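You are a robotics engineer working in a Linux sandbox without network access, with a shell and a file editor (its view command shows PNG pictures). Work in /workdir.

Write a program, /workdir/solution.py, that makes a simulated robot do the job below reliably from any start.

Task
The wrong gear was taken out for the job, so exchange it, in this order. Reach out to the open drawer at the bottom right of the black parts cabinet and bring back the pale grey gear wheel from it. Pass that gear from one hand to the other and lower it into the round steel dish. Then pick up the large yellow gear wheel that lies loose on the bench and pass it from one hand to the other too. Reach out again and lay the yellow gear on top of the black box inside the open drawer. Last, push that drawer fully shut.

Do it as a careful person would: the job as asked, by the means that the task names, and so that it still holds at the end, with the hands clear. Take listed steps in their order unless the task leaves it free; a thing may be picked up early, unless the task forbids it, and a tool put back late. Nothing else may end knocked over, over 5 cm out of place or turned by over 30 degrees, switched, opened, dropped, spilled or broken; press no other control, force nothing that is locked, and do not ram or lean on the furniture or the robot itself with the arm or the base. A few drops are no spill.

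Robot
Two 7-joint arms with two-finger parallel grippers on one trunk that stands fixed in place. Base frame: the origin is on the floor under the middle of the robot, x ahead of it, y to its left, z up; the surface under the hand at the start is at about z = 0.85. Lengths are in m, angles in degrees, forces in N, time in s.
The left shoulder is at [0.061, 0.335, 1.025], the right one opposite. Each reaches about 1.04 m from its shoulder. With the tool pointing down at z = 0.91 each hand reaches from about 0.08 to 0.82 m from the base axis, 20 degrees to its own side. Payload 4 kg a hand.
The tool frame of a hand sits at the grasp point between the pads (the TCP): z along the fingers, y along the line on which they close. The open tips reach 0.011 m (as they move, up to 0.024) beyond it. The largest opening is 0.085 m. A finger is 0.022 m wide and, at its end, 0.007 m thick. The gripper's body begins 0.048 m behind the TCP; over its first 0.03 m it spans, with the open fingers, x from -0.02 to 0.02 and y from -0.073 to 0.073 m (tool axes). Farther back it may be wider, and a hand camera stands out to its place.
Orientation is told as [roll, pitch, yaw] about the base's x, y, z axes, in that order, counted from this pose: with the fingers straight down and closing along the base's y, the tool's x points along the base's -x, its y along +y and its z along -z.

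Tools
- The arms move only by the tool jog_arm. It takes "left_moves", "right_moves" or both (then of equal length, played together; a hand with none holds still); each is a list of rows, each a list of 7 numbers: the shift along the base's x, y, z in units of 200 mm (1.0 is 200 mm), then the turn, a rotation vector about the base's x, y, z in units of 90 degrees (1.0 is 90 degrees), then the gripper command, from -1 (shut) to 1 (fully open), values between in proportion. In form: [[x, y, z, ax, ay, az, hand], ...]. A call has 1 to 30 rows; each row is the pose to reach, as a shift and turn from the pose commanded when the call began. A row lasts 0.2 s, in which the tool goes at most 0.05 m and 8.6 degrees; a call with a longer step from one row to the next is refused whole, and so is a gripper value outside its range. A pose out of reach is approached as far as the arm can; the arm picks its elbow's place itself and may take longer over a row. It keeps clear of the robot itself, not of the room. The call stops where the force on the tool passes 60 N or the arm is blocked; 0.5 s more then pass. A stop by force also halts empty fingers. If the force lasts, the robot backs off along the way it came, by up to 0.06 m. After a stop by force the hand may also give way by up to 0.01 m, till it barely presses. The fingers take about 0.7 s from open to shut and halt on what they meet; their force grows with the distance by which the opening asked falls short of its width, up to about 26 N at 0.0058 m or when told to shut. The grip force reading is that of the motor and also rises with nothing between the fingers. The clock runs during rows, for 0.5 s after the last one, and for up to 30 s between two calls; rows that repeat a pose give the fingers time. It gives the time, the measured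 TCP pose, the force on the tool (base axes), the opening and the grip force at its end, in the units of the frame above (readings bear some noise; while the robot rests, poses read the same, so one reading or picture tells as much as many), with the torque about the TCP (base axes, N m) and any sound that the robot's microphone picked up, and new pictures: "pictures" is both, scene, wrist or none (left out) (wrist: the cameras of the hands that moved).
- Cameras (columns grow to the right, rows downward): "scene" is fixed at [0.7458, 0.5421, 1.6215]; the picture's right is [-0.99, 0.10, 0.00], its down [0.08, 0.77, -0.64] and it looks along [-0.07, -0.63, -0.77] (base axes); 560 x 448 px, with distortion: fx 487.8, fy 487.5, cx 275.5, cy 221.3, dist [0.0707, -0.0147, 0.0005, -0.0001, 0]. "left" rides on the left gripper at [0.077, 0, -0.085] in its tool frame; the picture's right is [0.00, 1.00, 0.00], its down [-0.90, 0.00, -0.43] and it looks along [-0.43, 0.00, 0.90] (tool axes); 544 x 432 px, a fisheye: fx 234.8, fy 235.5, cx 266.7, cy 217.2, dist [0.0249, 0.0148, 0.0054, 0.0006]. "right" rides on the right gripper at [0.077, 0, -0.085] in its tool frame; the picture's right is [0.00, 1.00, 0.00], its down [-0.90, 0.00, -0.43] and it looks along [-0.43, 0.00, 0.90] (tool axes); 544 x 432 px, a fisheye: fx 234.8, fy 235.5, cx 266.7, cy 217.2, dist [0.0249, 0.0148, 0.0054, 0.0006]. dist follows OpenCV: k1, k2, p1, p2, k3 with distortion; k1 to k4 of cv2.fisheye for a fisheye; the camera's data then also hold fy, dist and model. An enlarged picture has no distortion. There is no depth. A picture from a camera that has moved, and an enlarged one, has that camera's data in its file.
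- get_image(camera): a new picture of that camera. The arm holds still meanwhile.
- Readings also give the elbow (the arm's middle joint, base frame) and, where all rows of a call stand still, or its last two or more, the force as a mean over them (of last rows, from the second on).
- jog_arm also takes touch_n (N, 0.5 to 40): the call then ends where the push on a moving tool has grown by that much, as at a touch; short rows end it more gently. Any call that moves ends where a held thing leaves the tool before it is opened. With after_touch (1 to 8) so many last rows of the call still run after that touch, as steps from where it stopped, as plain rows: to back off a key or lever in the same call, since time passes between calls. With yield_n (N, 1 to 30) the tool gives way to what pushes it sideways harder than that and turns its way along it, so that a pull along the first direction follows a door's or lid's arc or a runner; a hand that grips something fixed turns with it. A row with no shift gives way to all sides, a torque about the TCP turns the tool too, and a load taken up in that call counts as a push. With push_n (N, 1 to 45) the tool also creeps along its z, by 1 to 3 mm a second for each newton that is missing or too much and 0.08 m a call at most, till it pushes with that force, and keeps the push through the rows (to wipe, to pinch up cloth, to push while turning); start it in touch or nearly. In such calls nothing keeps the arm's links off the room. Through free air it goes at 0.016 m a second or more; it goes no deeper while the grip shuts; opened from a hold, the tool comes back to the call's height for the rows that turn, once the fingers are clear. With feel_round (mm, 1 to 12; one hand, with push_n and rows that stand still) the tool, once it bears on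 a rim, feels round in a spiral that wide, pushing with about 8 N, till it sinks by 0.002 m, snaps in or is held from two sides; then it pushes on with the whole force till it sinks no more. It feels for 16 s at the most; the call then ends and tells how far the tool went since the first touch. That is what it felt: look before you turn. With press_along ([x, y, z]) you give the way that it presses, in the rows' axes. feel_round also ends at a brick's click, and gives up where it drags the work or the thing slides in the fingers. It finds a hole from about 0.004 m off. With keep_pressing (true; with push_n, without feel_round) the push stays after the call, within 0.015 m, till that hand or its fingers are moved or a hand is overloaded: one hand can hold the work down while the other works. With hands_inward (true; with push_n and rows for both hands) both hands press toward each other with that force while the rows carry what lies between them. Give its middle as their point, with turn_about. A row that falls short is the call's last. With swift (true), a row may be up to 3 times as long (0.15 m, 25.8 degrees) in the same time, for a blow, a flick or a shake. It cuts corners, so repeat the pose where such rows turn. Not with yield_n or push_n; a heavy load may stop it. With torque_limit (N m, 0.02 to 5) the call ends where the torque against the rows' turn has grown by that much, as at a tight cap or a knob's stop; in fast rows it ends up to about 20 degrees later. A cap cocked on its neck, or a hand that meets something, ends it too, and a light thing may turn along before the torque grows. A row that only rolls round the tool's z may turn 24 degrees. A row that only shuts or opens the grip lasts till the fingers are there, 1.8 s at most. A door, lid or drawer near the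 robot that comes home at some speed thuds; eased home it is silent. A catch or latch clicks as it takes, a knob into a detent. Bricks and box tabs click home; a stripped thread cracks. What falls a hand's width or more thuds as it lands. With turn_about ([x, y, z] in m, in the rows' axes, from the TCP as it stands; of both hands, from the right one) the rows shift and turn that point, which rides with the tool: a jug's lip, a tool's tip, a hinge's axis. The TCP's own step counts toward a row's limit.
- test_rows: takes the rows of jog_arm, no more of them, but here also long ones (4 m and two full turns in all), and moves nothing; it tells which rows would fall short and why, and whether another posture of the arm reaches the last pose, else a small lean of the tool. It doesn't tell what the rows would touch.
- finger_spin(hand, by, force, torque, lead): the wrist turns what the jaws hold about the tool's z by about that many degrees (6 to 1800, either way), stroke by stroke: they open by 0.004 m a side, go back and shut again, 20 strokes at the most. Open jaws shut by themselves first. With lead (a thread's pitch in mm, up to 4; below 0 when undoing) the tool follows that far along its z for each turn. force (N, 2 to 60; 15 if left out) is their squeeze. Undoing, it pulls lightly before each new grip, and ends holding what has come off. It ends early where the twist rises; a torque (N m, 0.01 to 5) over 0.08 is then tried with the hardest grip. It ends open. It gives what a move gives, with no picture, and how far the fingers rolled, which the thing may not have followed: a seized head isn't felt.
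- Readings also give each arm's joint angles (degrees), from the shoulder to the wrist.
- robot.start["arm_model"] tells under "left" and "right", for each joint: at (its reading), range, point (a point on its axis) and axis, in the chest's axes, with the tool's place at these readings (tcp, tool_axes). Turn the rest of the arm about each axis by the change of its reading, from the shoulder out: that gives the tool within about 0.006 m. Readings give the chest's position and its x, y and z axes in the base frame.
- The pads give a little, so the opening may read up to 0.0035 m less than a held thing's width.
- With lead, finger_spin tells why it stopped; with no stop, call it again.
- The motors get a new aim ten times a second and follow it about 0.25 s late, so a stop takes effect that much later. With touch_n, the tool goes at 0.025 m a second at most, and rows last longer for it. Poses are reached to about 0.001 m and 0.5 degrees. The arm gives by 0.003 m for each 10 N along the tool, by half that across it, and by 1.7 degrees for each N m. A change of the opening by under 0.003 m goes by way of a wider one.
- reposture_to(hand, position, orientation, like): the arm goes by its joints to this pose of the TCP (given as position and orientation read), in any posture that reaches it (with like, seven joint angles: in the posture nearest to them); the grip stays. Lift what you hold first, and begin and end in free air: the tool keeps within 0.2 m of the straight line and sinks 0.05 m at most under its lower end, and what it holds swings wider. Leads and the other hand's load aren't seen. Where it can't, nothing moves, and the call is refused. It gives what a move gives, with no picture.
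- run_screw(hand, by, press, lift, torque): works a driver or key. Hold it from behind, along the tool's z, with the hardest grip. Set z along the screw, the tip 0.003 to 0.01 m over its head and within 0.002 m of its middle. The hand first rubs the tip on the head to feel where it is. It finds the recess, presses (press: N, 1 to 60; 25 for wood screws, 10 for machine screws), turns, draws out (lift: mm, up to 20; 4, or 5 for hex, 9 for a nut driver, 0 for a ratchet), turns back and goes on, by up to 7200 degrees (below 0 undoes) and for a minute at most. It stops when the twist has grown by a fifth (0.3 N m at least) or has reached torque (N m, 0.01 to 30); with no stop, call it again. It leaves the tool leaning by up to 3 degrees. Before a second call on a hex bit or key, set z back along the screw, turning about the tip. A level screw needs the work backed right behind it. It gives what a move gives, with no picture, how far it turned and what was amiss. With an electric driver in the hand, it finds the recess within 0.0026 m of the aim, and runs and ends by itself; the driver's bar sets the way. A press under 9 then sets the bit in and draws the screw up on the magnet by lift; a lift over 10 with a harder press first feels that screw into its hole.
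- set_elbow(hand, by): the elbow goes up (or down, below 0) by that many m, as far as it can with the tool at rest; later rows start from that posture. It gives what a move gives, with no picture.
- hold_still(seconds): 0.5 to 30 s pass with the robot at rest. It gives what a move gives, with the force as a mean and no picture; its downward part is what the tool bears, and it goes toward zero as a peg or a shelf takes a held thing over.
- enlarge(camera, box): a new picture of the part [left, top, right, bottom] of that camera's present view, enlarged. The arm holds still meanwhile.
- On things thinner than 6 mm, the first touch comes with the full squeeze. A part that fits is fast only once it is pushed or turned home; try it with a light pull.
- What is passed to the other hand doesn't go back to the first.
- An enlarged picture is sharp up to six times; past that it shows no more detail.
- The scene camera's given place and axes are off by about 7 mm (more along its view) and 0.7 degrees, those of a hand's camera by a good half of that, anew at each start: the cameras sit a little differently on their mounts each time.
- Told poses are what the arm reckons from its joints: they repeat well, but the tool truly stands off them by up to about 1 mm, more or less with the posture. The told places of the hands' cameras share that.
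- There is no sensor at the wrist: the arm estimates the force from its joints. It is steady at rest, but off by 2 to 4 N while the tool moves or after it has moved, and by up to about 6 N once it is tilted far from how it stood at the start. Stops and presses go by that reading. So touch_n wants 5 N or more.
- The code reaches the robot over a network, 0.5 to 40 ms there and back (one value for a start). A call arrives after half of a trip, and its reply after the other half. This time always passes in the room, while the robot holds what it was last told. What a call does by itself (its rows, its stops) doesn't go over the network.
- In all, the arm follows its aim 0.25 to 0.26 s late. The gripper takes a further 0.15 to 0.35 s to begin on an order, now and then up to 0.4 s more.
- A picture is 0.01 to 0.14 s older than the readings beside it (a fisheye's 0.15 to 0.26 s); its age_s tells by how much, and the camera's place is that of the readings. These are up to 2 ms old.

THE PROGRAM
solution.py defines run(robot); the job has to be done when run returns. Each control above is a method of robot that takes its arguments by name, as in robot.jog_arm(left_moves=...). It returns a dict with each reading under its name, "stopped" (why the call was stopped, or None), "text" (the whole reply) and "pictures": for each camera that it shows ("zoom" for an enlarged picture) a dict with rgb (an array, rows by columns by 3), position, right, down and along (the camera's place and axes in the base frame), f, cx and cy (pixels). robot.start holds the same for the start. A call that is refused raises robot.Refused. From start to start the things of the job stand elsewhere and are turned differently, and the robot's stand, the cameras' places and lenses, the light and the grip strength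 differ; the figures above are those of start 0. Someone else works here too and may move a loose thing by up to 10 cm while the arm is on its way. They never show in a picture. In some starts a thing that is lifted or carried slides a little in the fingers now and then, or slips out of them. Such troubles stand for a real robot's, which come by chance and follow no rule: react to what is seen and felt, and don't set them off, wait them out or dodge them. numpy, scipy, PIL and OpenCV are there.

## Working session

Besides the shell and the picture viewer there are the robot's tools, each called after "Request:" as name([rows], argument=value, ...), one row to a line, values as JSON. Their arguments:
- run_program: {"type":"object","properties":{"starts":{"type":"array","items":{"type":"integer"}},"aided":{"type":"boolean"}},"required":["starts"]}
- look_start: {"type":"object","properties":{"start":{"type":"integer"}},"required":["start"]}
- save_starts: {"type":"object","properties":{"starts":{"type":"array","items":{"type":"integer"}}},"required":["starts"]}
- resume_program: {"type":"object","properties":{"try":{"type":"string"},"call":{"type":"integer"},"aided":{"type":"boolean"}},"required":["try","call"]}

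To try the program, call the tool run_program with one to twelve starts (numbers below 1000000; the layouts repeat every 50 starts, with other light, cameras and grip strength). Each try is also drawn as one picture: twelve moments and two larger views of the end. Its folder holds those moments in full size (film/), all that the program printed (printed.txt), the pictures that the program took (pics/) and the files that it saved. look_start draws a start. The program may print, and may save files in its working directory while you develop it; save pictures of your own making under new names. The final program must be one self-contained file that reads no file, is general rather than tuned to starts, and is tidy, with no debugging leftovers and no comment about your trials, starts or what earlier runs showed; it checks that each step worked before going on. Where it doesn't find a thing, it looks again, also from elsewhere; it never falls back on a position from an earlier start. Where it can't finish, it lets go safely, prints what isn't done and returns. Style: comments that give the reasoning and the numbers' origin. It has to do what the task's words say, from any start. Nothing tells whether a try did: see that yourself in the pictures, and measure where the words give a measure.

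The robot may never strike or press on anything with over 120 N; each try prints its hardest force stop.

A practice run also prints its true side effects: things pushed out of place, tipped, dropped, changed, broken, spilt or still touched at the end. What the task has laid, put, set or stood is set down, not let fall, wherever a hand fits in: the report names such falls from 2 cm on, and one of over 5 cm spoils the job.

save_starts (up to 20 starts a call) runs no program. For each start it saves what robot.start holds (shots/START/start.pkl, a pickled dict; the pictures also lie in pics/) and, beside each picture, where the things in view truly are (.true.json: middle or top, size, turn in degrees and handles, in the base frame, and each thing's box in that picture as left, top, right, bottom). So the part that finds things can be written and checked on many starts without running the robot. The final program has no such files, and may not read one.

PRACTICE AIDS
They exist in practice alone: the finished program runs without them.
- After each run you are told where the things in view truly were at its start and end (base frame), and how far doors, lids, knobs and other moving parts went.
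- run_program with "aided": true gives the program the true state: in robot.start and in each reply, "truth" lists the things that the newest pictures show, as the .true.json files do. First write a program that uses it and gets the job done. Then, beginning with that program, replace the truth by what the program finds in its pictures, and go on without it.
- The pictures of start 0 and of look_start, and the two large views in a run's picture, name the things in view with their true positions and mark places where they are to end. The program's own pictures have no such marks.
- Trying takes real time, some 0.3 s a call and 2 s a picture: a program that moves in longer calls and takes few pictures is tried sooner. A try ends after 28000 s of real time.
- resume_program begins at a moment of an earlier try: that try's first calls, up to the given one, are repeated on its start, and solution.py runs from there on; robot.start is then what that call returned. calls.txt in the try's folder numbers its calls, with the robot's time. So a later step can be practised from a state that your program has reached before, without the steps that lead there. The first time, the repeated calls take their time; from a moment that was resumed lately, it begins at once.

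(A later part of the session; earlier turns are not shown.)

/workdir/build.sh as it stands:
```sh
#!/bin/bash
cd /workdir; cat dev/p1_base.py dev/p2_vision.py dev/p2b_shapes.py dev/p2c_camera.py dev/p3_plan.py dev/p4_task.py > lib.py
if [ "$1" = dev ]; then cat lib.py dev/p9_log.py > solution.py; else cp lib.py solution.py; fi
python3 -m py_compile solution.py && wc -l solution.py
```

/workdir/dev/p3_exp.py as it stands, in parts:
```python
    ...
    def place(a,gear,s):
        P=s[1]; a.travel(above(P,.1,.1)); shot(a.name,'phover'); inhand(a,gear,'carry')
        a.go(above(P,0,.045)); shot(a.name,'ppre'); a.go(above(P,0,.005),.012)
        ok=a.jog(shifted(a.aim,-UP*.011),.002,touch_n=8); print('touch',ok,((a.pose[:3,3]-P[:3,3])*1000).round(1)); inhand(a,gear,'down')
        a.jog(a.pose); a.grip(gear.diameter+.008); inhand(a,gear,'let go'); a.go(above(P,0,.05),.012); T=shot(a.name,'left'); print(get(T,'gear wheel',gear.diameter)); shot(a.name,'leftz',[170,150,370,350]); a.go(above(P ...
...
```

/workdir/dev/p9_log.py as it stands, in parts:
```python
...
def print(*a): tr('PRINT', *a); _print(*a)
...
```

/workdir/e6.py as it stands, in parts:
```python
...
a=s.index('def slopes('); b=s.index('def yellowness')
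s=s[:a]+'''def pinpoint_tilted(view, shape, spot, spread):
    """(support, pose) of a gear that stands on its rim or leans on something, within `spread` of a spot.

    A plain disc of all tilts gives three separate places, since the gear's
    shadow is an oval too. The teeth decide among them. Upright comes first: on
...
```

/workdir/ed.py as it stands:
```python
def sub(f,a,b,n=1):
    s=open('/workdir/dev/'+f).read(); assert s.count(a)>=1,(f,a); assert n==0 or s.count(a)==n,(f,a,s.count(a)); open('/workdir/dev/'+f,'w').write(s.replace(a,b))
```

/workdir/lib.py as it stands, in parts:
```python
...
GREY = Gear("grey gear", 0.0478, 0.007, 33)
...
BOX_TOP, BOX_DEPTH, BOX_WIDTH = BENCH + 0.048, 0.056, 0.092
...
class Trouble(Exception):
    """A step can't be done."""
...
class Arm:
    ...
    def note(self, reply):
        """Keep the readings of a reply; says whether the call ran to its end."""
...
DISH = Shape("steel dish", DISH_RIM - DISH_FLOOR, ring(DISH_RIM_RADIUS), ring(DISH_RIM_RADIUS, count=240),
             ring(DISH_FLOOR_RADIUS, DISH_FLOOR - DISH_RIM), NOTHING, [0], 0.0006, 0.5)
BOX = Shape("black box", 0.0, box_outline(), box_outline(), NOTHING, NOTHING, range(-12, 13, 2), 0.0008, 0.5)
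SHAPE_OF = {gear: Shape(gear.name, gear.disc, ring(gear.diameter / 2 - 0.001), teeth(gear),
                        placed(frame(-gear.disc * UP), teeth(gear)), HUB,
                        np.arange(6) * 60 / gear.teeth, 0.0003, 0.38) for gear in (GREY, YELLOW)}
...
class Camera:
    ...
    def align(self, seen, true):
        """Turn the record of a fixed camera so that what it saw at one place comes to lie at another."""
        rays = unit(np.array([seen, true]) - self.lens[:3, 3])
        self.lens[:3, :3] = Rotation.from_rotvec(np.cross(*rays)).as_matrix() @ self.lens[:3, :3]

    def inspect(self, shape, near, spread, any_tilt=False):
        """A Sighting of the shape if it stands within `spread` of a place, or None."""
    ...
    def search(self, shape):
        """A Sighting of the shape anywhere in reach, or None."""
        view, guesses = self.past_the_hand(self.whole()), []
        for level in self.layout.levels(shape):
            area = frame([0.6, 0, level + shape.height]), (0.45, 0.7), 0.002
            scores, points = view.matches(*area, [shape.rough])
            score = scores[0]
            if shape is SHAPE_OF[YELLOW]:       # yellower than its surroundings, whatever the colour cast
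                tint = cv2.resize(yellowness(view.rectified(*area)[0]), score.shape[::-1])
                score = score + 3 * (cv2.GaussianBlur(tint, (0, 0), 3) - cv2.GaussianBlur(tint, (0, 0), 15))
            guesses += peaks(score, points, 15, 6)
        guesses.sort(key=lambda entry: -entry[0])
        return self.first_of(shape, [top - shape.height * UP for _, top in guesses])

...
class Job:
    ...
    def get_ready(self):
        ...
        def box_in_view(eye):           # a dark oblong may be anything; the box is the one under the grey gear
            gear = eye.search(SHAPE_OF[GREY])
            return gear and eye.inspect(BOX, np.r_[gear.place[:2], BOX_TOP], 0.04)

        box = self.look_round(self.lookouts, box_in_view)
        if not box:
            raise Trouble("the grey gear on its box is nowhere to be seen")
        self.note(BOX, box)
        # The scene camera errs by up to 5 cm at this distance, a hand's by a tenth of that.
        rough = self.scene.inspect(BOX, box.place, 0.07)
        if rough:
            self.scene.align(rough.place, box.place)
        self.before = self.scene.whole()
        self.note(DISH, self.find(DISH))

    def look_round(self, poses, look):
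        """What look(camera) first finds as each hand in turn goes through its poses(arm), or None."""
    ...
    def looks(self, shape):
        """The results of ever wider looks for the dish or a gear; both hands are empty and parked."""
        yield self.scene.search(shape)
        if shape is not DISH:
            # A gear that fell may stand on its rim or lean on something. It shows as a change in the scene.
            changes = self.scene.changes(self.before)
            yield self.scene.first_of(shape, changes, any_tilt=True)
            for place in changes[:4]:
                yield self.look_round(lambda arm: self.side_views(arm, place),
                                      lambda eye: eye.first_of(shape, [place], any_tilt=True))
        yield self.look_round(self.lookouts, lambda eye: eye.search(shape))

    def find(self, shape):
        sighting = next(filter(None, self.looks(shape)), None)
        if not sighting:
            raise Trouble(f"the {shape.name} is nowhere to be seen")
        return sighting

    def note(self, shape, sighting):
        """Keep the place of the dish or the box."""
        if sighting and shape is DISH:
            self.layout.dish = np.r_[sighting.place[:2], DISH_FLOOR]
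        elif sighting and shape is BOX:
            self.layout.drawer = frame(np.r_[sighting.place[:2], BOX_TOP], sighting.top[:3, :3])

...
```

View /workdir/a.png

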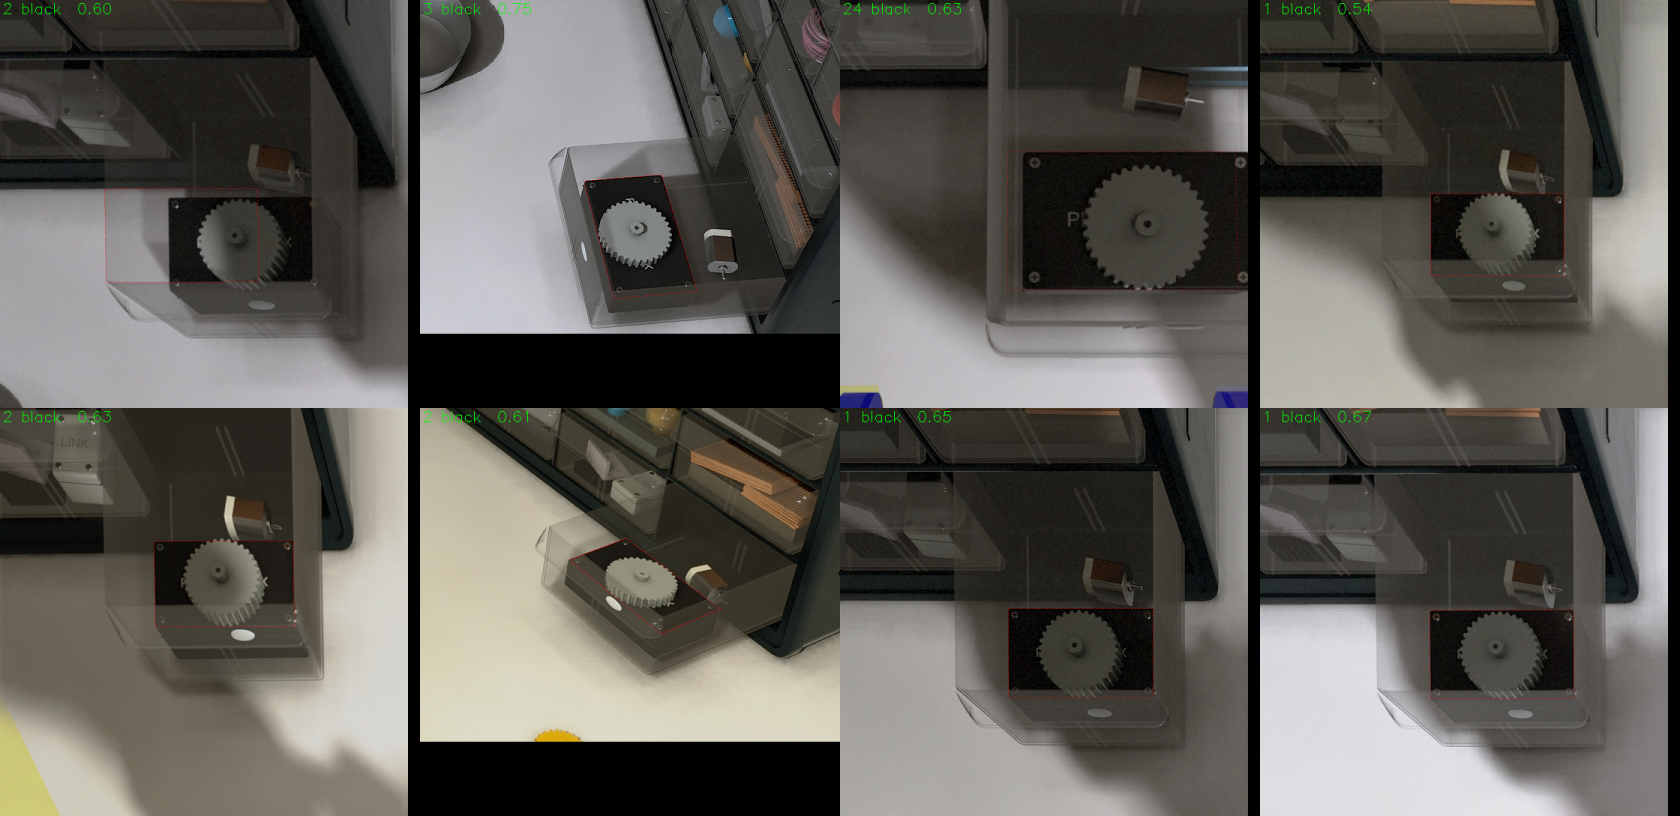

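```bash
cd /workdir && cat > e8.py <<'E'
from ed import sub
sub('p4_task.py', '''            gear = eye.search(SHAPE_OF[GREY])
            return gear and eye.inspect(BOX, np.r_[gear.place[:2], BOX_TOP], 0.04)

        box = self.look_round(self.lookouts, box_in_view)
        if not box:
            raise Trouble("the grey gear on its box is nowhere to be seen")
        self.note(BOX, box)
        # The scene camera errs by up to 5 cm at this distance, a hand's by a tenth of that.
        rough = self.scene.inspect(BOX, box.place, 0.07)
        if rough:
            self.scene.align(rough.place, box.place)
''', '''            gear = eye.search(SHAPE_OF[GREY])
            box = gear and eye.inspect(BOX, np.r_[gear.place[:2], BOX_TOP], (BOX_WIDTH - GREY.diameter) / 2)
            return box and (gear, box)

        found = self.look_round(self.lookouts, box_in_view)
        if not found:
            raise Trouble("the grey gear on its box is nowhere to be seen")
        gear, box = found
        self.note(BOX, box)
        # The scene camera errs by up to 5 cm at this distance, a hand's by a tenth of that.
        rough = self.scene.inspect(SHAPE_OF[GREY], gear.place, 0.07)
        if rough:
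            self.scene.align(rough.top[:3, 3], gear.top[:3, 3])
''')
sub('p2c_camera.py', '''        """A Sighting of the shape anywhere in reach, or None."""
''', '''        """A Sighting of the shape anywhere in reach, or None."""
        if shape is BOX:                # other dark oblongs would pass for it, but it can't leave its drawer
            return self.inspect(BOX, self.layout.drawer[:3, 3], 0.06)
''')
sub('p4_task.py', '''        """The results of ever wider looks for the dish or a gear; both hands are empty and parked."""
        yield self.scene.search(shape)
        if shape is not DISH:
''', '''        """The results of ever wider looks for a thing; both hands are empty and parked."""
        yield self.scene.search(shape)
        if shape is not DISH and shape is not BOX:
''')
sub('p4_task.py', '''    def find(self, shape):
''', '''    def find(self, shape):
        """A Sighting of a thing, wherever it now is."""
''')
E
python3 e8.py; ./build.sh dev; awk 'length>120{print FILENAME": "FNR": "length}' lib.py
python3 - <<'E'
import ast,re
s=open('lib.py').read(); t=ast.parse(s)
names=set()
for n in ast.walk(t):
    if isinstance(n,(ast.FunctionDef,ast.ClassDef)): names.add(n.name)
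    if isinstance(n,ast.Name) and isinstance(n.ctx,ast.Store): names.add(n.id)
    if isinstance(n,ast.Attribute) and isinstance(n.ctx,ast.Store): names.add(n.attr)
    if isinstance(n,ast.arg): names.add(n.arg)
    if isinstance(n,ast.alias): names.add(n.asname or n.name)
print([n for n in names if len(re.findall(r'\b'+n+r'\b',s))<2])
for f in ast.walk(t):
    if isinstance(f,ast.FunctionDef):
        st={n.id for n in ast.walk(f) if isinstance(n,ast.Name) and isinstance(n.ctx,ast.Store)}|{a.arg for a in f.args.args}
        ld={n.id for n in ast.walk(f) if isinstance(n,ast.Name) and isinstance(n.ctx,ast.Load)}
        if st-ld-{'_'}: print(f.name,st-ld-{'_'})
E
```

```text
1324 solution.py
['run']
rise {'self'}
lookouts {'self'}
lower {'self'}
```

Request:
run_program(starts=[78,50,51,52,54,55,58,67,68,105,108,113], aided=true)

```text
start 78: the program ran to its end; ended at 323 s after 187 calls; force stops 0; side effects: none; picture: runs/023_start78/film.png
truly, at the start (base frame, m): large gear wheel middle [0.773, 0.019, 0.903], turned -90.0 degrees; parts dish middle [0.643, 0.229, 0.867], turned -23.0 degrees; large gear wheel middle [0.537, -0.064, 0.855], turned 149.0 degrees; project box middle [0.777, 0.021, 0.886], turned -90.0 degrees; bottom-row far-right drawer middle [0.803, 0.021, 0.889], slid to 0.115 (shut 0.0, open 0.118)
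truly, at the end (base frame, m): large gear wheel middle [0.644, 0.227, 0.859], turned 0.0 degrees; parts dish middle [0.643, 0.228, 0.867], turned -23.0 degrees; large gear wheel middle [0.895, 0.024, 0.903], turned -122.0 degrees; project box middle [0.892, 0.021, 0.886], turned -90.0 degrees; bottom-row far-right drawer middle [0.918, 0.021, 0.889], slid to 0.0 (shut 0.0, open 0.118); sweep button middle [0.487, 0.558, 0.883], slid to -0.0 (shut 0.0, open 0.003); servo tester switch middle [0.487, 0.594, 0.882], turned to -12.0 degrees (shut -12.0, open 12.0); servo angle dial middle [0.491, 0.638, 0.889], turned to -0.0 degrees (shut -90.0, open 90.0); servo tester middle [0.515, 0.6, 0.884], turned -90.0 degrees; battery pack middle [0.541, 0.562, 0.896], turned -90.0 degrees; servo horn middle [0.549, 0.628, 0.921], turned to -0.0 degrees (shut -92.0, open 92.0); practice board middle [0.52, 0.74, 0.858], turned -86.0 degrees; jumper wire middle [0.479, 0.801, 0.852], turned -55.0 degrees; jumper wire middle [0.52, 0.829, 0.852], turned -15.0 degrees; three-way terminal block middle [0.578, 0.765, 0.857], turned -62.0 degrees; flux brush middle [0.488, 0.875, 0.866], turned -32.0 degrees
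truly, parts that move: bottom-row far-right drawer slides from 0 (shut) to 118 (open) mm: 115 at the start, -0 to 115 on the way, 0 at the end; sweep button slides from 0 (shut) to 3 (open) mm: -0 at the start, -0 to -0 on the way, -0 at the end; servo tester switch turns from -12 (shut) to 12 (open) degrees: -12 at the start, -12 to -12 on the way, -12 at the end; servo horn turns from -92 (shut) to 92 (open) degrees: -0 at the start, -0 to -0 on the way, -0 at the end; servo angle dial turns from -90 (shut) to 90 (open) degrees: -0 at the start, -0 to -0 on the way, -0 at the end; fifth-lowest-row fourth-from-left drawer slides from 0 (shut) to 118 (open) mm: 0 at the start, 0 to 0 on the way, 0 at the end; fifth-lowest-row fifth-from-left drawer slides from 0 (shut) to 118 (open) mm: 0 at the start, 0 to 0 on the way, 0 at the end; fourth-lowest-row fourth-from-left drawer slides from 0 (shut) to 118 (open) mm: 0 at the start, 0 to 0 on the way, 0 at the end
The gears are exchanged and the drawer is shut.

start 50: the program ran to its end; ended at 338 s after 203 calls; force stops 0; side effects: none; picture: runs/023_start50/film.png
truly, at the start (base frame, m): large gear wheel middle [0.923, 0.019, 0.903], turned -90.0 degrees; parts dish middle [0.76, 0.13, 0.867], turned -121.0 degrees; large gear wheel middle [0.81, -0.076, 0.855], turned -84.0 degrees; project box middle [0.927, 0.021, 0.886], turned -90.0 degrees; bottom-row far-right drawer middle [0.953, 0.021, 0.889], slid to 0.115 (shut 0.0, open 0.118)
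truly, at the end (base frame, m): large gear wheel middle [0.76, 0.129, 0.859], turned 20.0 degrees; parts dish middle [0.76, 0.13, 0.867], turned -121.0 degrees; large gear wheel middle [1.045, 0.021, 0.903], turned 6.0 degrees; project box middle [1.041, 0.021, 0.886], turned -90.0 degrees; bottom-row far-right drawer middle [1.068, 0.021, 0.889], slid to -0.0 (shut 0.0, open 0.118); sweep button middle [0.637, 0.558, 0.883], slid to -0.0 (shut 0.0, open 0.003); servo tester switch middle [0.637, 0.594, 0.882], turned to -12.0 degrees (shut -12.0, open 12.0); servo angle dial middle [0.641, 0.638, 0.889], turned to -0.0 degrees (shut -90.0, open 90.0)
truly, parts that move: bottom-row far-right drawer slides from 0 (shut) to 118 (open) mm: 115 at the start, -0 to 117.9 on the way, -0 at the end; sweep button slides from 0 (shut) to 3 (open) mm: -0 at the start, -0 to -0 on the way, -0 at the end; servo tester switch turns from -12 (shut) to 12 (open) degrees: -12 at the start, -12 to -12 on the way, -12 at the end; servo angle dial turns from -90 (shut) to 90 (open) degrees: -0 at the start, -0 to -0 on the way, -0 at the end; servo horn turns from -92 (shut) to 92 (open) degrees: -0 at the start, -0 to -0 on the way, -0 at the end; fourth-lowest-row far-right drawer slides from 0 (shut) to 118 (open) mm: 0 at the start, 0 to 0 on the way, 0 at the end; fifth-lowest-row far-right drawer slides from 0 (shut) to 118 (open) mm: 4 at the start, 4 to 4 on the way, 4 at the end; third-lowest-row far-right drawer slides from 0 (shut) to 118 (open) mm: 0 at the start, 0 to 0 on the way, 0 at the end
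The gears are exchanged and the drawer is shut.

start 51: the program ran to its end; ended at 366 s after 215 calls; force stops 0; side effects: none; picture: runs/023_start51/film.png
truly, at the start (base frame, m): large gear wheel middle [0.773, -0.031, 0.903], turned -90.0 degrees; parts dish middle [0.266, 0.305, 0.867], turned -15.0 degrees; large gear wheel middle [0.502, -0.075, 0.855], turned 123.0 degrees; project box middle [0.777, -0.029, 0.886], turned -90.0 degrees; bottom-row far-right drawer middle [0.803, -0.029, 0.889], slid to 0.115 (shut 0.0, open 0.118); sweep button middle [0.487, 0.508, 0.883], slid to -0.0 (shut 0.0, open 0.003); battery pack middle [0.541, 0.512, 0.896], turned -90.0 degrees; servo tester switch middle [0.487, 0.544, 0.882], turned to -12.0 degrees (shut -12.0, open 12.0); servo horn middle [0.549, 0.578, 0.921], turned to -0.0 degrees (shut -92.0, open 92.0); servo tester middle [0.515, 0.55, 0.884], turned -90.0 degrees; servo angle dial middle [0.491, 0.588, 0.889], turned to -0.0 degrees (shut -90.0, open 90.0)
truly, at the end (base frame, m): large gear wheel middle [0.267, 0.305, 0.859], turned 11.0 degrees; parts dish middle [0.266, 0.305, 0.867], turned -15.0 degrees; large gear wheel middle [0.896, -0.029, 0.903], turned -144.0 degrees; project box middle [0.891, -0.029, 0.886], turned -90.0 degrees; bottom-row far-right drawer middle [0.919, -0.029, 0.889], slid to 0.0 (shut 0.0, open 0.118); servo tester switch middle [0.487, 0.544, 0.882], turned to -12.0 degrees (shut -12.0, open 12.0); servo angle dial middle [0.491, 0.588, 0.889], turned to -0.0 degrees (shut -90.0, open 90.0); sweep button middle [0.487, 0.508, 0.883], slid to -0.0 (shut 0.0, open 0.003); servo tester middle [0.515, 0.55, 0.884], turned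 -90.0 degrees; servo horn middle [0.549, 0.578, 0.921], turned to -0.0 degrees (shut -92.0, open 92.0); battery pack middle [0.541, 0.512, 0.896], turned -90.0 degrees; practice board middle [0.52, 0.69, 0.858], turned -86.0 degrees; flux brush middle [0.488, 0.825, 0.866], turned -32.0 degrees; jumper wire middle [0.519, 0.779, 0.852], turned -15.0 degrees; three-way terminal block middle [0.578, 0.715, 0.857], turned -62.0 degrees; alcohol dispenser dish middle [0.5, 0.9, 0.95], slid to -0.0 (shut 0.0, open 0.007)
truly, parts that move: bottom-row far-right drawer slides from 0 (shut) to 118 (open) mm: 115 at the start, -0 to 115 on the way, 0 at the end; sweep button slides from 0 (shut) to 3 (open) mm: -0 at the start, -0 to -0 on the way, -0 at the end; servo tester switch turns from -12 (shut) to 12 (open) degrees: -12 at the start, -12 to -12 on the way, -12 at the end; servo horn turns from -92 (shut) to 92 (open) degrees: -0 at the start, -0 to -0 on the way, -0 at the end; servo angle dial turns from -90 (shut) to 90 (open) degrees: -0 at the start, -0 to -0 on the way, -0 at the end; fifth-lowest-row far-right drawer slides from 0 (shut) to 118 (open) mm: 4 at the start, 4 to 4 on the way, 4 at the end; fourth-lowest-row far-right drawer slides from 0 (shut) to 118 (open) mm: 0 at the start, 0 to 0 on the way, 0 at the end; motors drawer slides from 0 (shut) to 118 (open) mm: 0 at the start, 0 to 0 on the way, 0 at the end
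Looking again: the yellow gear slipped from the right hand.
The gears are exchanged and the drawer is shut.

start 52: the program ran to its end; ended at 408 s after 244 calls; force stops 0; side effects: none; picture: runs/023_start52/film.png
truly, at the start (base frame, m): large gear wheel middle [0.773, 0.019, 0.903], turned -90.0 degrees; parts dish middle [0.462, 0.039, 0.867], turned -15.0 degrees; large gear wheel middle [0.576, -0.098, 0.855], turned 8.0 degrees; project box middle [0.777, 0.021, 0.886], turned -90.0 degrees; bottom-row far-right drawer middle [0.803, 0.021, 0.889], slid to 0.115 (shut 0.0, open 0.118)
truly, at the end (base frame, m): large gear wheel middle [0.463, 0.038, 0.859], turned -180.0 degrees; parts dish middle [0.462, 0.039, 0.867], turned -15.0 degrees; large gear wheel middle [0.891, 0.02, 0.903], turned 12.0 degrees; project box middle [0.892, 0.021, 0.886], turned -90.0 degrees; bottom-row far-right drawer middle [0.919, 0.021, 0.889], slid to -0.0 (shut 0.0, open 0.118); sweep button middle [0.487, 0.558, 0.883], slid to -0.0 (shut 0.0, open 0.003); servo tester switch middle [0.487, 0.594, 0.882], turned to -12.0 degrees (shut -12.0, open 12.0); servo angle dial middle [0.491, 0.638, 0.889], turned to -0.0 degrees (shut -90.0, open 90.0); servo tester middle [0.515, 0.6, 0.884], turned -90.0 degrees; battery pack middle [0.541, 0.562, 0.896], turned -90.0 degrees; servo horn middle [0.549, 0.628, 0.921], turned to -0.0 degrees (shut -92.0, open 92.0); practice board middle [0.52, 0.74, 0.858], turned -86.0 degrees; jumper wire middle [0.478, 0.802, 0.852], turned -55.0 degrees; three-way terminal block middle [0.578, 0.765, 0.857], turned -62.0 degrees; flux brush middle [0.488, 0.875, 0.866], turned -32.0 degrees
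truly, parts that move: bottom-row far-right drawer slides from 0 (shut) to 118 (open) mm: 115 at the start, -0 to 115 on the way, -0 at the end; sweep button slides from 0 (shut) to 3 (open) mm: -0 at the start, -0 to -0 on the way, -0 at the end; servo tester switch turns from -12 (shut) to 12 (open) degrees: -12 at the start, -12 to -12 on the way, -12 at the end; servo horn turns from -92 (shut) to 92 (open) degrees: -0 at the start, -0 to -0 on the way, -0 at the end; fifth-lowest-row fourth-from-left drawer slides from 0 (shut) to 118 (open) mm: 0 at the start, 0 to 0 on the way, 0 at the end; fifth-lowest-row fifth-from-left drawer slides from 0 (shut) to 118 (open) mm: 0 at the start, 0 to 0 on the way, 0 at the end; fourth-lowest-row fourth-from-left drawer slides from 0 (shut) to 118 (open) mm: 0 at the start, 0 to 0 on the way, 0 at the end; fourth-lowest-row fifth-from-left drawer slides from 0 (shut) to 118 (open) mm: 0 at the start, 0 to 0 on the way, -0 at the end
Looking again: the yellow gear slipped from the right hand.
Looking again: the yellow gear slipped from the left hand.
The gears are exchanged and the drawer is shut.

start 54: the program ran to its end; ended at 1791 s after 798 calls; force stops 0; side effects: none; picture: runs/023_start54/film.png
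truly, at the start (base frame, m): large gear wheel middle [0.823, -0.181, 0.903], turned -90.0 degrees; parts dish middle [0.402, 0.278, 0.867], turned 62.0 degrees; large gear wheel middle [0.665, -0.365, 0.855], turned -85.0 degrees; project box middle [0.827, -0.179, 0.886], turned -90.0 degrees; bottom-row far-right drawer middle [0.853, -0.179, 0.889], slid to 0.115 (shut 0.0, open 0.118); sweep button middle [0.537, 0.358, 0.883], slid to -0.0 (shut 0.0, open 0.003); battery pack middle [0.591, 0.362, 0.896], turned -90.0 degrees; servo tester switch middle [0.537, 0.394, 0.882], turned to -12.0 degrees (shut -12.0, open 12.0); servo tester middle [0.565, 0.4, 0.884], turned -90.0 degrees; servo horn middle [0.599, 0.428, 0.921], turned to -0.0 degrees (shut -92.0, open 92.0); servo angle dial middle [0.541, 0.438, 0.889], turned to -0.0 degrees (shut -90.0, open 90.0); jumper wire middle [0.506, 0.478, 0.852], turned 50.0 degrees
truly, at the end (base frame, m): large gear wheel middle [0.399, 0.283, 0.859], turned 173.0 degrees; parts dish middle [0.398, 0.283, 0.867], turned 66.0 degrees; large gear wheel middle [0.665, -0.365, 0.855], turned -85.0 degrees; project box middle [0.826, -0.179, 0.886], turned -90.0 degrees; bottom-row far-right drawer middle [0.853, -0.179, 0.889], slid to 0.1156 (shut 0.0, open 0.118); jumper wire middle [0.506, 0.478, 0.852], turned 50.0 degrees; jumper wire middle [0.529, 0.601, 0.852], turned -55.0 degrees; servo angle dial middle [0.541, 0.438, 0.889], turned to -0.0 degrees (shut -90.0, open 90.0); flux brush middle [0.538, 0.675, 0.866], turned -32.0 degrees; alcohol dispenser dish middle [0.55, 0.75, 0.95], slid to -0.0 (shut 0.0, open 0.007); servo tester switch middle [0.537, 0.394, 0.882], turned to -12.0 degrees (shut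 -12.0, open 12.0); practice board middle [0.57, 0.54, 0.858], turned -86.0 degrees; jumper wire middle [0.57, 0.629, 0.852], turned -15.0 degrees; sweep button middle [0.537, 0.358, 0.883], slid to -0.0 (shut 0.0, open 0.003); alcohol dispenser middle [0.55, 0.75, 0.894], turned -90.0 degrees; servo horn middle [0.599, 0.428, 0.921], turned to -0.0 degrees (shut -92.0, open 92.0)
truly, parts that move: bottom-row far-right drawer slides from 0 (shut) to 118 (open) mm: 115 at the start, 115 to 115.6 on the way, 115.6 at the end; sweep button slides from 0 (shut) to 3 (open) mm: -0 at the start, -0 to -0 on the way, -0 at the end; servo tester switch turns from -12 (shut) to 12 (open) degrees: -12 at the start, -12 to -12 on the way, -12 at the end; servo horn turns from -92 (shut) to 92 (open) degrees: -0 at the start, -0 to -0 on the way, -0 at the end; servo angle dial turns from -90 (shut) to 90 (open) degrees: -0 at the start, -0 to -0 on the way, -0 at the end; alcohol dispenser dish slides from 0 (shut) to 7 (open) mm: -0 at the start, -0 to -0 on the way, -0 at the end; fourth-lowest-row far-right drawer slides from 0 (shut) to 118 (open) mm: 0 at the start, 0 to 0 on the way, 0 at the end; fifth-lowest-row far-right drawer slides from 0 (shut) to 118 (open) mm: 4 at the start, 4 to 4 on the way, 4 at the end
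Looking again: the grey gear slipped from the right hand.
Looking again: the yellow gear has moved.
Looking again: the yellow gear has moved.
Looking again: the yellow gear has moved.
Looking again: the yellow gear has moved.
Looking again: the yellow gear has moved.
Looking again: the yellow gear has moved.
Looking again: the yellow gear has moved.
Looking again: the yellow gear has moved.
Looking again: the yellow gear has moved.
Looking again: the yellow gear has moved.
Looking again: the yellow gear has moved.
Looking again: the yellow gear has moved.
Stopped: the yellow gear keeps getting away. Not done: yellow gear on to the box; drawer shut.

start 55: the program ran to its end; ended at 326 s after 186 calls; force stops 0; side effects: none; picture: runs/023_start55/film.png
truly, at the start (base frame, m): large gear wheel middle [0.773, 0.069, 0.903], turned -90.0 degrees; parts dish middle [0.464, 0.268, 0.867], turned 85.0 degrees; large gear wheel middle [0.487, -0.19, 0.855], turned 136.0 degrees; project box middle [0.777, 0.071, 0.886], turned -90.0 degrees; bottom-row far-right drawer middle [0.803, 0.071, 0.889], slid to 0.115 (shut 0.0, open 0.118)
truly, at the end (base frame, m): large gear wheel middle [0.466, 0.268, 0.859], turned -180.0 degrees; parts dish middle [0.464, 0.268, 0.867], turned 85.0 degrees; large gear wheel middle [0.898, 0.071, 0.903], turned -134.0 degrees; project box middle [0.891, 0.071, 0.886], turned -90.0 degrees; bottom-row far-right drawer middle [0.919, 0.071, 0.889], slid to 0.0 (shut 0.0, open 0.118); sweep button middle [0.487, 0.608, 0.883], slid to -0.0 (shut 0.0, open 0.003); servo tester switch middle [0.487, 0.644, 0.882], turned to -12.0 degrees (shut -12.0, open 12.0); servo angle dial middle [0.491, 0.688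, 0.889], turned to -0.0 degrees (shut -90.0, open 90.0); battery pack middle [0.541, 0.612, 0.896], turned -90.0 degrees; servo tester middle [0.515, 0.65, 0.884], turned -90.0 degrees; servo horn middle [0.549, 0.678, 0.921], turned to -0.0 degrees (shut -92.0, open 92.0); practice board middle [0.52, 0.79, 0.858], turned -86.0 degrees
truly, parts that move: bottom-row far-right drawer slides from 0 (shut) to 118 (open) mm: 115 at the start, -0 to 115.5 on the way, 0 at the end; sweep button slides from 0 (shut) to 3 (open) mm: -0 at the start, -0 to -0 on the way, -0 at the end; fifth-lowest-row fifth-from-left drawer slides from 0 (shut) to 118 (open) mm: 0 at the start, 0 to 0 on the way, 0 at the end; fourth-lowest-row fifth-from-left drawer slides from 0 (shut) to 118 (open) mm: 0 at the start, 0 to 0 on the way, 0 at the end; fifth-lowest-row sixth-from-left drawer slides from 0 (shut) to 118 (open) mm: 0 at the start, 0 to 0 on the way, 0 at the end; fourth-lowest-row sixth-from-left drawer slides from 0 (shut) to 118 (open) mm: 0 at the start, 0 to 0 on the way, 0 at the end; servos drawer slides from 0 (shut) to 118 (open) mm: 0 at the start, 0 to 0 on the way, 0 at the end; bolts drawer slides from 0 (shut) to 118 (open) mm: 0 at the start, 0 to 0 on the way, 0 at the end
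The gears are exchanged and the drawer is shut.

start 58: the program ran to its end; ended at 336 s after 201 calls; force stops 0; side effects: none; picture: runs/023_start58/film.png
truly, at the start (base frame, m): large gear wheel middle [0.923, 0.019, 0.903], turned -90.0 degrees; parts dish middle [0.411, 0.12, 0.867], turned 46.0 degrees; large gear wheel middle [0.649, -0.167, 0.855], turned -50.0 degrees; project box middle [0.927, 0.021, 0.886], turned -90.0 degrees; bottom-row far-right drawer middle [0.953, 0.021, 0.889], slid to 0.115 (shut 0.0, open 0.118)
truly, at the end (base frame, m): large gear wheel middle [0.413, 0.12, 0.859], turned 166.0 degrees; parts dish middle [0.411, 0.12, 0.867], turned 46.0 degrees; large gear wheel middle [1.045, 0.022, 0.903], turned 32.0 degrees; project box middle [1.042, 0.021, 0.886], turned -90.0 degrees; bottom-row far-right drawer middle [1.07, 0.021, 0.889], slid to 0.0 (shut 0.0, open 0.118); sweep button middle [0.637, 0.558, 0.883], slid to -0.0 (shut 0.0, open 0.003); servo tester switch middle [0.637, 0.594, 0.882], turned to -12.0 degrees (shut -12.0, open 12.0); servo angle dial middle [0.641, 0.638, 0.889], turned to -0.0 degrees (shut -90.0, open 90.0)
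truly, parts that move: bottom-row far-right drawer slides from 0 (shut) to 118 (open) mm: 115 at the start, -0 to 115 on the way, 0 at the end; sweep button slides from 0 (shut) to 3 (open) mm: -0 at the start, -0 to -0 on the way, -0 at the end; servo tester switch turns from -12 (shut) to 12 (open) degrees: -12 at the start, -12 to -12 on the way, -12 at the end; servo angle dial turns from -90 (shut) to 90 (open) degrees: -0 at the start, -0 to -0 on the way, -0 at the end; servo horn turns from -92 (shut) to 92 (open) degrees: -0 at the start, -0 to -0 on the way, -0 at the end; third-lowest-row centre-right drawer slides from 0 (shut) to 118 (open) mm: 0 at the start, 0 to 0 on the way, 0 at the end; fourth-lowest-row fifth-from-left drawer slides from 0 (shut) to 118 (open) mm: 0 at the start, 0 to 0 on the way, 0 at the end; fourth-lowest-row fourth-from-left drawer slides from 0 (shut) to 118 (open) mm: 0 at the start, 0 to 0 on the way, 0 at the end
The gears are exchanged and the drawer is shut.

start 67: the program ran to its end; ended at 385 s after 241 calls; force stops 0; side effects: none; picture: runs/023_start67/film.png
truly, at the start (base frame, m): large gear wheel middle [0.923, -0.081, 0.903], turned -90.0 degrees; parts dish middle [0.689, 0.1, 0.867], turned -163.0 degrees; large gear wheel middle [0.781, -0.214, 0.855], turned -58.0 degrees; project box middle [0.927, -0.079, 0.886], turned -90.0 degrees; bottom-row far-right drawer middle [0.953, -0.079, 0.889], slid to 0.115 (shut 0.0, open 0.118)
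truly, at the end (base frame, m): large gear wheel middle [0.69, 0.099, 0.859], turned -169.0 degrees; parts dish middle [0.689, 0.1, 0.867], turned -163.0 degrees; large gear wheel middle [1.048, -0.079, 0.903], turned -123.0 degrees; project box middle [1.042, -0.08, 0.886], turned -90.0 degrees; bottom-row far-right drawer middle [1.069, -0.079, 0.889], slid to 0.0 (shut 0.0, open 0.118); servo angle dial middle [0.641, 0.538, 0.889], turned to -0.0 degrees (shut -90.0, open 90.0); servo tester switch middle [0.637, 0.494, 0.882], turned to -12.0 degrees (shut -12.0, open 12.0); sweep button middle [0.637, 0.458, 0.883], slid to -0.0 (shut 0.0, open 0.003)
truly, parts that move: bottom-row far-right drawer slides from 0 (shut) to 118 (open) mm: 115 at the start, -0 to 115 on the way, 0 at the end; sweep button slides from 0 (shut) to 3 (open) mm: -0 at the start, -0 to -0 on the way, -0 at the end; servo tester switch turns from -12 (shut) to 12 (open) degrees: -12 at the start, -12 to -12 on the way, -12 at the end; servo angle dial turns from -90 (shut) to 90 (open) degrees: -0 at the start, -0 to -0 on the way, -0 at the end; servo horn turns from -92 (shut) to 92 (open) degrees: -0 at the start, -0 to -0 on the way, -0 at the end; fourth-lowest-row far-right drawer slides from 0 (shut) to 118 (open) mm: 0 at the start, 0 to 0 on the way, 0 at the end; fifth-lowest-row far-right drawer slides from 0 (shut) to 118 (open) mm: 4 at the start, 4 to 4 on the way, 4 at the end; third-lowest-row far-right drawer slides from 0 (shut) to 118 (open) mm: 0 at the start, 0 to 0 on the way, 0 at the end
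Looking again: the yellow gear slipped from the left hand.
The gears are exchanged and the drawer is shut.

start 68: the program ran to its end; ended at 335 s after 196 calls; force stops 0; side effects: none; picture: runs/023_start68/film.png
truly, at the start (base frame, m): large gear wheel middle [0.773, 0.019, 0.903], turned -90.0 degrees; parts dish middle [0.44, 0.109, 0.867], turned -24.0 degrees; large gear wheel middle [0.562, -0.135, 0.855], turned 90.0 degrees; project box middle [0.777, 0.021, 0.886], turned -90.0 degrees; bottom-row far-right drawer middle [0.803, 0.021, 0.889], slid to 0.115 (shut 0.0, open 0.118); sweep button middle [0.487, 0.558, 0.883], slid to -0.0 (shut 0.0, open 0.003); battery pack middle [0.541, 0.562, 0.896], turned -90.0 degrees
truly, at the end (base frame, m): large gear wheel middle [0.44, 0.109, 0.859], turned -180.0 degrees; parts dish middle [0.44, 0.109, 0.867], turned -24.0 degrees; large gear wheel middle [0.898, 0.021, 0.903], turned 179.0 degrees; project box middle [0.892, 0.021, 0.886], turned -90.0 degrees; bottom-row far-right drawer middle [0.919, 0.021, 0.889], slid to 0.0 (shut 0.0, open 0.118); sweep button middle [0.487, 0.558, 0.883], slid to -0.0 (shut 0.0, open 0.003); servo tester switch middle [0.487, 0.594, 0.882], turned to -12.0 degrees (shut -12.0, open 12.0); servo angle dial middle [0.491, 0.638, 0.889], turned to -0.0 degrees (shut -90.0, open 90.0); servo tester middle [0.515, 0.6, 0.884], turned -90.0 degrees; battery pack middle [0.541, 0.562, 0.896], turned -90.0 degrees; servo horn middle [0.549, 0.628, 0.921], turned to -0.0 degrees (shut -92.0, open 92.0); practice board middle [0.52, 0.74, 0.858], turned -86.0 degrees; jumper wire middle [0.479, 0.801, 0.852], turned -55.0 degrees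; jumper wire middle [0.52, 0.829, 0.852], turned -15.0 degrees; three-way terminal block middle [0.578, 0.765, 0.857], turned -62.0 degrees; flux brush middle [0.488, 0.875, 0.866], turned -32.0 degrees
truly, parts that move: bottom-row far-right drawer slides from 0 (shut) to 118 (open) mm: 115 at the start, -0 to 115 on the way, 0 at the end; sweep button slides from 0 (shut) to 3 (open) mm: -0 at the start, -0 to -0 on the way, -0 at the end; servo tester switch turns from -12 (shut) to 12 (open) degrees: -12 at the start, -12 to -12 on the way, -12 at the end; servo horn turns from -92 (shut) to 92 (open) degrees: -0 at the start, -0 to -0 on the way, -0 at the end; servo angle dial turns from -90 (shut) to 90 (open) degrees: -0 at the start, -0 to -0 on the way, -0 at the end; fifth-lowest-row fourth-from-left drawer slides from 0 (shut) to 118 (open) mm: 0 at the start, 0 to 0 on the way, 0 at the end; fifth-lowest-row fifth-from-left drawer slides from 0 (shut) to 118 (open) mm: 0 at the start, 0 to 0 on the way, 0 at the end; fourth-lowest-row fourth-from-left drawer slides from 0 (shut) to 118 (open) mm: 0 at the start, 0 to 0 on the way, 0 at the end
The gears are exchanged and the drawer is shut.

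start 105: the program ran to its end; ended at 321 s after 183 calls; force stops 0; side effects: none; picture: runs/023_start105/film.png
truly, at the start (base frame, m): large gear wheel middle [0.773, 0.069, 0.903], turned -90.0 degrees; parts dish middle [0.464, 0.268, 0.867], turned 85.0 degrees; large gear wheel middle [0.487, -0.19, 0.855], turned 136.0 degrees; project box middle [0.777, 0.071, 0.886], turned -90.0 degrees; bottom-row far-right drawer middle [0.803, 0.071, 0.889], slid to 0.115 (shut 0.0, open 0.118)
truly, at the end (base frame, m): large gear wheel middle [0.465, 0.269, 0.859], turned -180.0 degrees; parts dish middle [0.464, 0.268, 0.867], turned 85.0 degrees; large gear wheel middle [0.902, 0.069, 0.903], turned -133.0 degrees; project box middle [0.892, 0.071, 0.886], turned -90.0 degrees; bottom-row far-right drawer middle [0.919, 0.071, 0.889], slid to 0.0 (shut 0.0, open 0.118); sweep button middle [0.487, 0.608, 0.883], slid to -0.0 (shut 0.0, open 0.003); servo tester switch middle [0.487, 0.644, 0.882], turned to -12.0 degrees (shut -12.0, open 12.0); servo angle dial middle [0.491, 0.688, 0.889], turned to -0.0 degrees (shut -90.0, open 90.0); battery pack middle [0.541, 0.612, 0.896], turned -90.0 degrees; servo tester middle [0.515, 0.65, 0.884], turned -90.0 degrees; servo horn middle [0.549, 0.678, 0.921], turned to -0.0 degrees (shut -92.0, open 92.0); practice board middle [0.52, 0.79, 0.858], turned -86.0 degrees
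truly, parts that move: bottom-row far-right drawer slides from 0 (shut) to 118 (open) mm: 115 at the start, -0 to 115 on the way, 0 at the end; sweep button slides from 0 (shut) to 3 (open) mm: -0 at the start, -0 to -0 on the way, -0 at the end; fifth-lowest-row fifth-from-left drawer slides from 0 (shut) to 118 (open) mm: 0 at the start, 0 to 0 on the way, 0 at the end; fourth-lowest-row fifth-from-left drawer slides from 0 (shut) to 118 (open) mm: 0 at the start, 0 to 0 on the way, 0 at the end; fifth-lowest-row sixth-from-left drawer slides from 0 (shut) to 118 (open) mm: 0 at the start, 0 to 0 on the way, 0 at the end; fourth-lowest-row sixth-from-left drawer slides from 0 (shut) to 118 (open) mm: 0 at the start, 0 to 0 on the way, 0 at the end; servos drawer slides from 0 (shut) to 118 (open) mm: 0 at the start, 0 to 0 on the way, 0 at the end; bolts drawer slides from 0 (shut) to 118 (open) mm: 0 at the start, 0 to 0 on the way, 0 at the end
The gears are exchanged and the drawer is shut.

start 108: the program ran to its end; ended at 335 s after 199 calls; force stops 0; side effects: none; picture: runs/023_start108/film.png
truly, at the start (base frame, m): large gear wheel middle [0.923, 0.019, 0.903], turned -90.0 degrees; parts dish middle [0.411, 0.12, 0.867], turned 46.0 degrees; large gear wheel middle [0.649, -0.167, 0.855], turned -49.0 degrees; project box middle [0.927, 0.021, 0.886], turned -90.0 degrees; bottom-row far-right drawer middle [0.953, 0.021, 0.889], slid to 0.115 (shut 0.0, open 0.118)
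truly, at the end (base frame, m): large gear wheel middle [0.413, 0.12, 0.859], turned 166.0 degrees; parts dish middle [0.411, 0.12, 0.867], turned 46.0 degrees; large gear wheel middle [1.046, 0.022, 0.903], turned 29.0 degrees; project box middle [1.041, 0.021, 0.886], turned -90.0 degrees; bottom-row far-right drawer middle [1.069, 0.021, 0.889], slid to 0.0 (shut 0.0, open 0.118); sweep button middle [0.637, 0.558, 0.883], slid to -0.0 (shut 0.0, open 0.003); servo tester switch middle [0.637, 0.594, 0.882], turned to -12.0 degrees (shut -12.0, open 12.0); servo angle dial middle [0.641, 0.638, 0.889], turned to -0.0 degrees (shut -90.0, open 90.0)
truly, parts that move: bottom-row far-right drawer slides from 0 (shut) to 118 (open) mm: 115 at the start, -0 to 115 on the way, 0 at the end; sweep button slides from 0 (shut) to 3 (open) mm: -0 at the start, -0 to -0 on the way, -0 at the end; servo tester switch turns from -12 (shut) to 12 (open) degrees: -12 at the start, -12 to -12 on the way, -12 at the end; servo angle dial turns from -90 (shut) to 90 (open) degrees: -0 at the start, -0 to -0 on the way, -0 at the end; servo horn turns from -92 (shut) to 92 (open) degrees: -0 at the start, -0 to -0 on the way, -0 at the end; third-lowest-row centre-right drawer slides from 0 (shut) to 118 (open) mm: 0 at the start, 0 to 0 on the way, 0 at the end; fourth-lowest-row fifth-from-left drawer slides from 0 (shut) to 118 (open) mm: 0 at the start, 0 to 0 on the way, 0 at the end; fourth-lowest-row sixth-from-left drawer slides from 0 (shut) to 118 (open) mm: 0 at the start, 0 to 0 on the way, 0 at the end
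The gears are exchanged and the drawer is shut.

start 113: the program ran to its end; ended at 323 s after 186 calls; force stops 0; side effects: none; picture: runs/023_start113/film.png
truly, at the start (base frame, m): large gear wheel middle [0.823, -0.181, 0.903], turned -90.0 degrees; parts dish middle [0.352, 0.247, 0.867], turned 1.0 degrees; large gear wheel middle [0.561, -0.405, 0.855], turned -7.0 degrees; project box middle [0.827, -0.179, 0.886], turned -90.0 degrees; bottom-row far-right drawer middle [0.853, -0.179, 0.889], slid to 0.115 (shut 0.0, open 0.118); sweep button middle [0.537, 0.358, 0.883], slid to -0.0 (shut 0.0, open 0.003); battery pack middle [0.591, 0.362, 0.896], turned -90.0 degrees; servo tester switch middle [0.537, 0.394, 0.882], turned to -12.0 degrees (shut -12.0, open 12.0)
truly, at the end (base frame, m): large gear wheel middle [0.353, 0.247, 0.859], turned 0.0 degrees; parts dish middle [0.352, 0.247, 0.867], turned 1.0 degrees; large gear wheel middle [0.941, -0.179, 0.903], turned -58.0 degrees; project box middle [0.941, -0.179, 0.886], turned -90.0 degrees; bottom-row far-right drawer middle [0.968, -0.179, 0.889], slid to -0.0 (shut 0.0, open 0.118); servo angle dial middle [0.541, 0.438, 0.889], turned to -0.0 degrees (shut -90.0, open 90.0); flux brush middle [0.538, 0.675, 0.866], turned -32.0 degrees; alcohol dispenser dish middle [0.55, 0.75, 0.95], slid to -0.0 (shut 0.0, open 0.007); servo tester switch middle [0.537, 0.394, 0.882], turned to -12.0 degrees (shut -12.0, open 12.0); practice board middle [0.57, 0.54, 0.858], turned -86.0 degrees; sweep button middle [0.537, 0.358, 0.883], slid to -0.0 (shut 0.0, open 0.003); alcohol dispenser middle [0.55, 0.75, 0.894], turned -90.0 degrees; servo horn middle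 [0.599, 0.428, 0.921], turned to -0.0 degrees (shut -92.0, open 92.0); servo tester middle [0.565, 0.4, 0.884], turned -90.0 degrees; battery pack middle [0.591, 0.362, 0.896], turned -90.0 degrees; three-way terminal block middle [0.628, 0.565, 0.857], turned -62.0 degrees
truly, parts that move: bottom-row far-right drawer slides from 0 (shut) to 118 (open) mm: 115 at the start, -0 to 115 on the way, -0 at the end; sweep button slides from 0 (shut) to 3 (open) mm: -0 at the start, -0 to -0 on the way, -0 at the end; servo tester switch turns from -12 (shut) to 12 (open) degrees: -12 at the start, -12 to -12 on the way, -12 at the end; servo angle dial turns from -90 (shut) to 90 (open) degrees: -0 at the start, -0 to -0 on the way, -0 at the end; servo horn turns from -92 (shut) to 92 (open) degrees: -0 at the start, -0 to -0 on the way, -0 at the end; alcohol dispenser dish slides from 0 (shut) to 7 (open) mm: -0 at the start, -0 to -0 on the way, -0 at the end; fourth-lowest-row far-right drawer slides from 0 (shut) to 118 (open) mm: 0 at the start, 0 to 0 on the way, 0 at the end; fifth-lowest-row far-right drawer slides from 0 (shut) to 118 (open) mm: 4 at the start, 4 to 4 on the way, 4 at the end
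The gears are exchanged and the drawer is shut.
```

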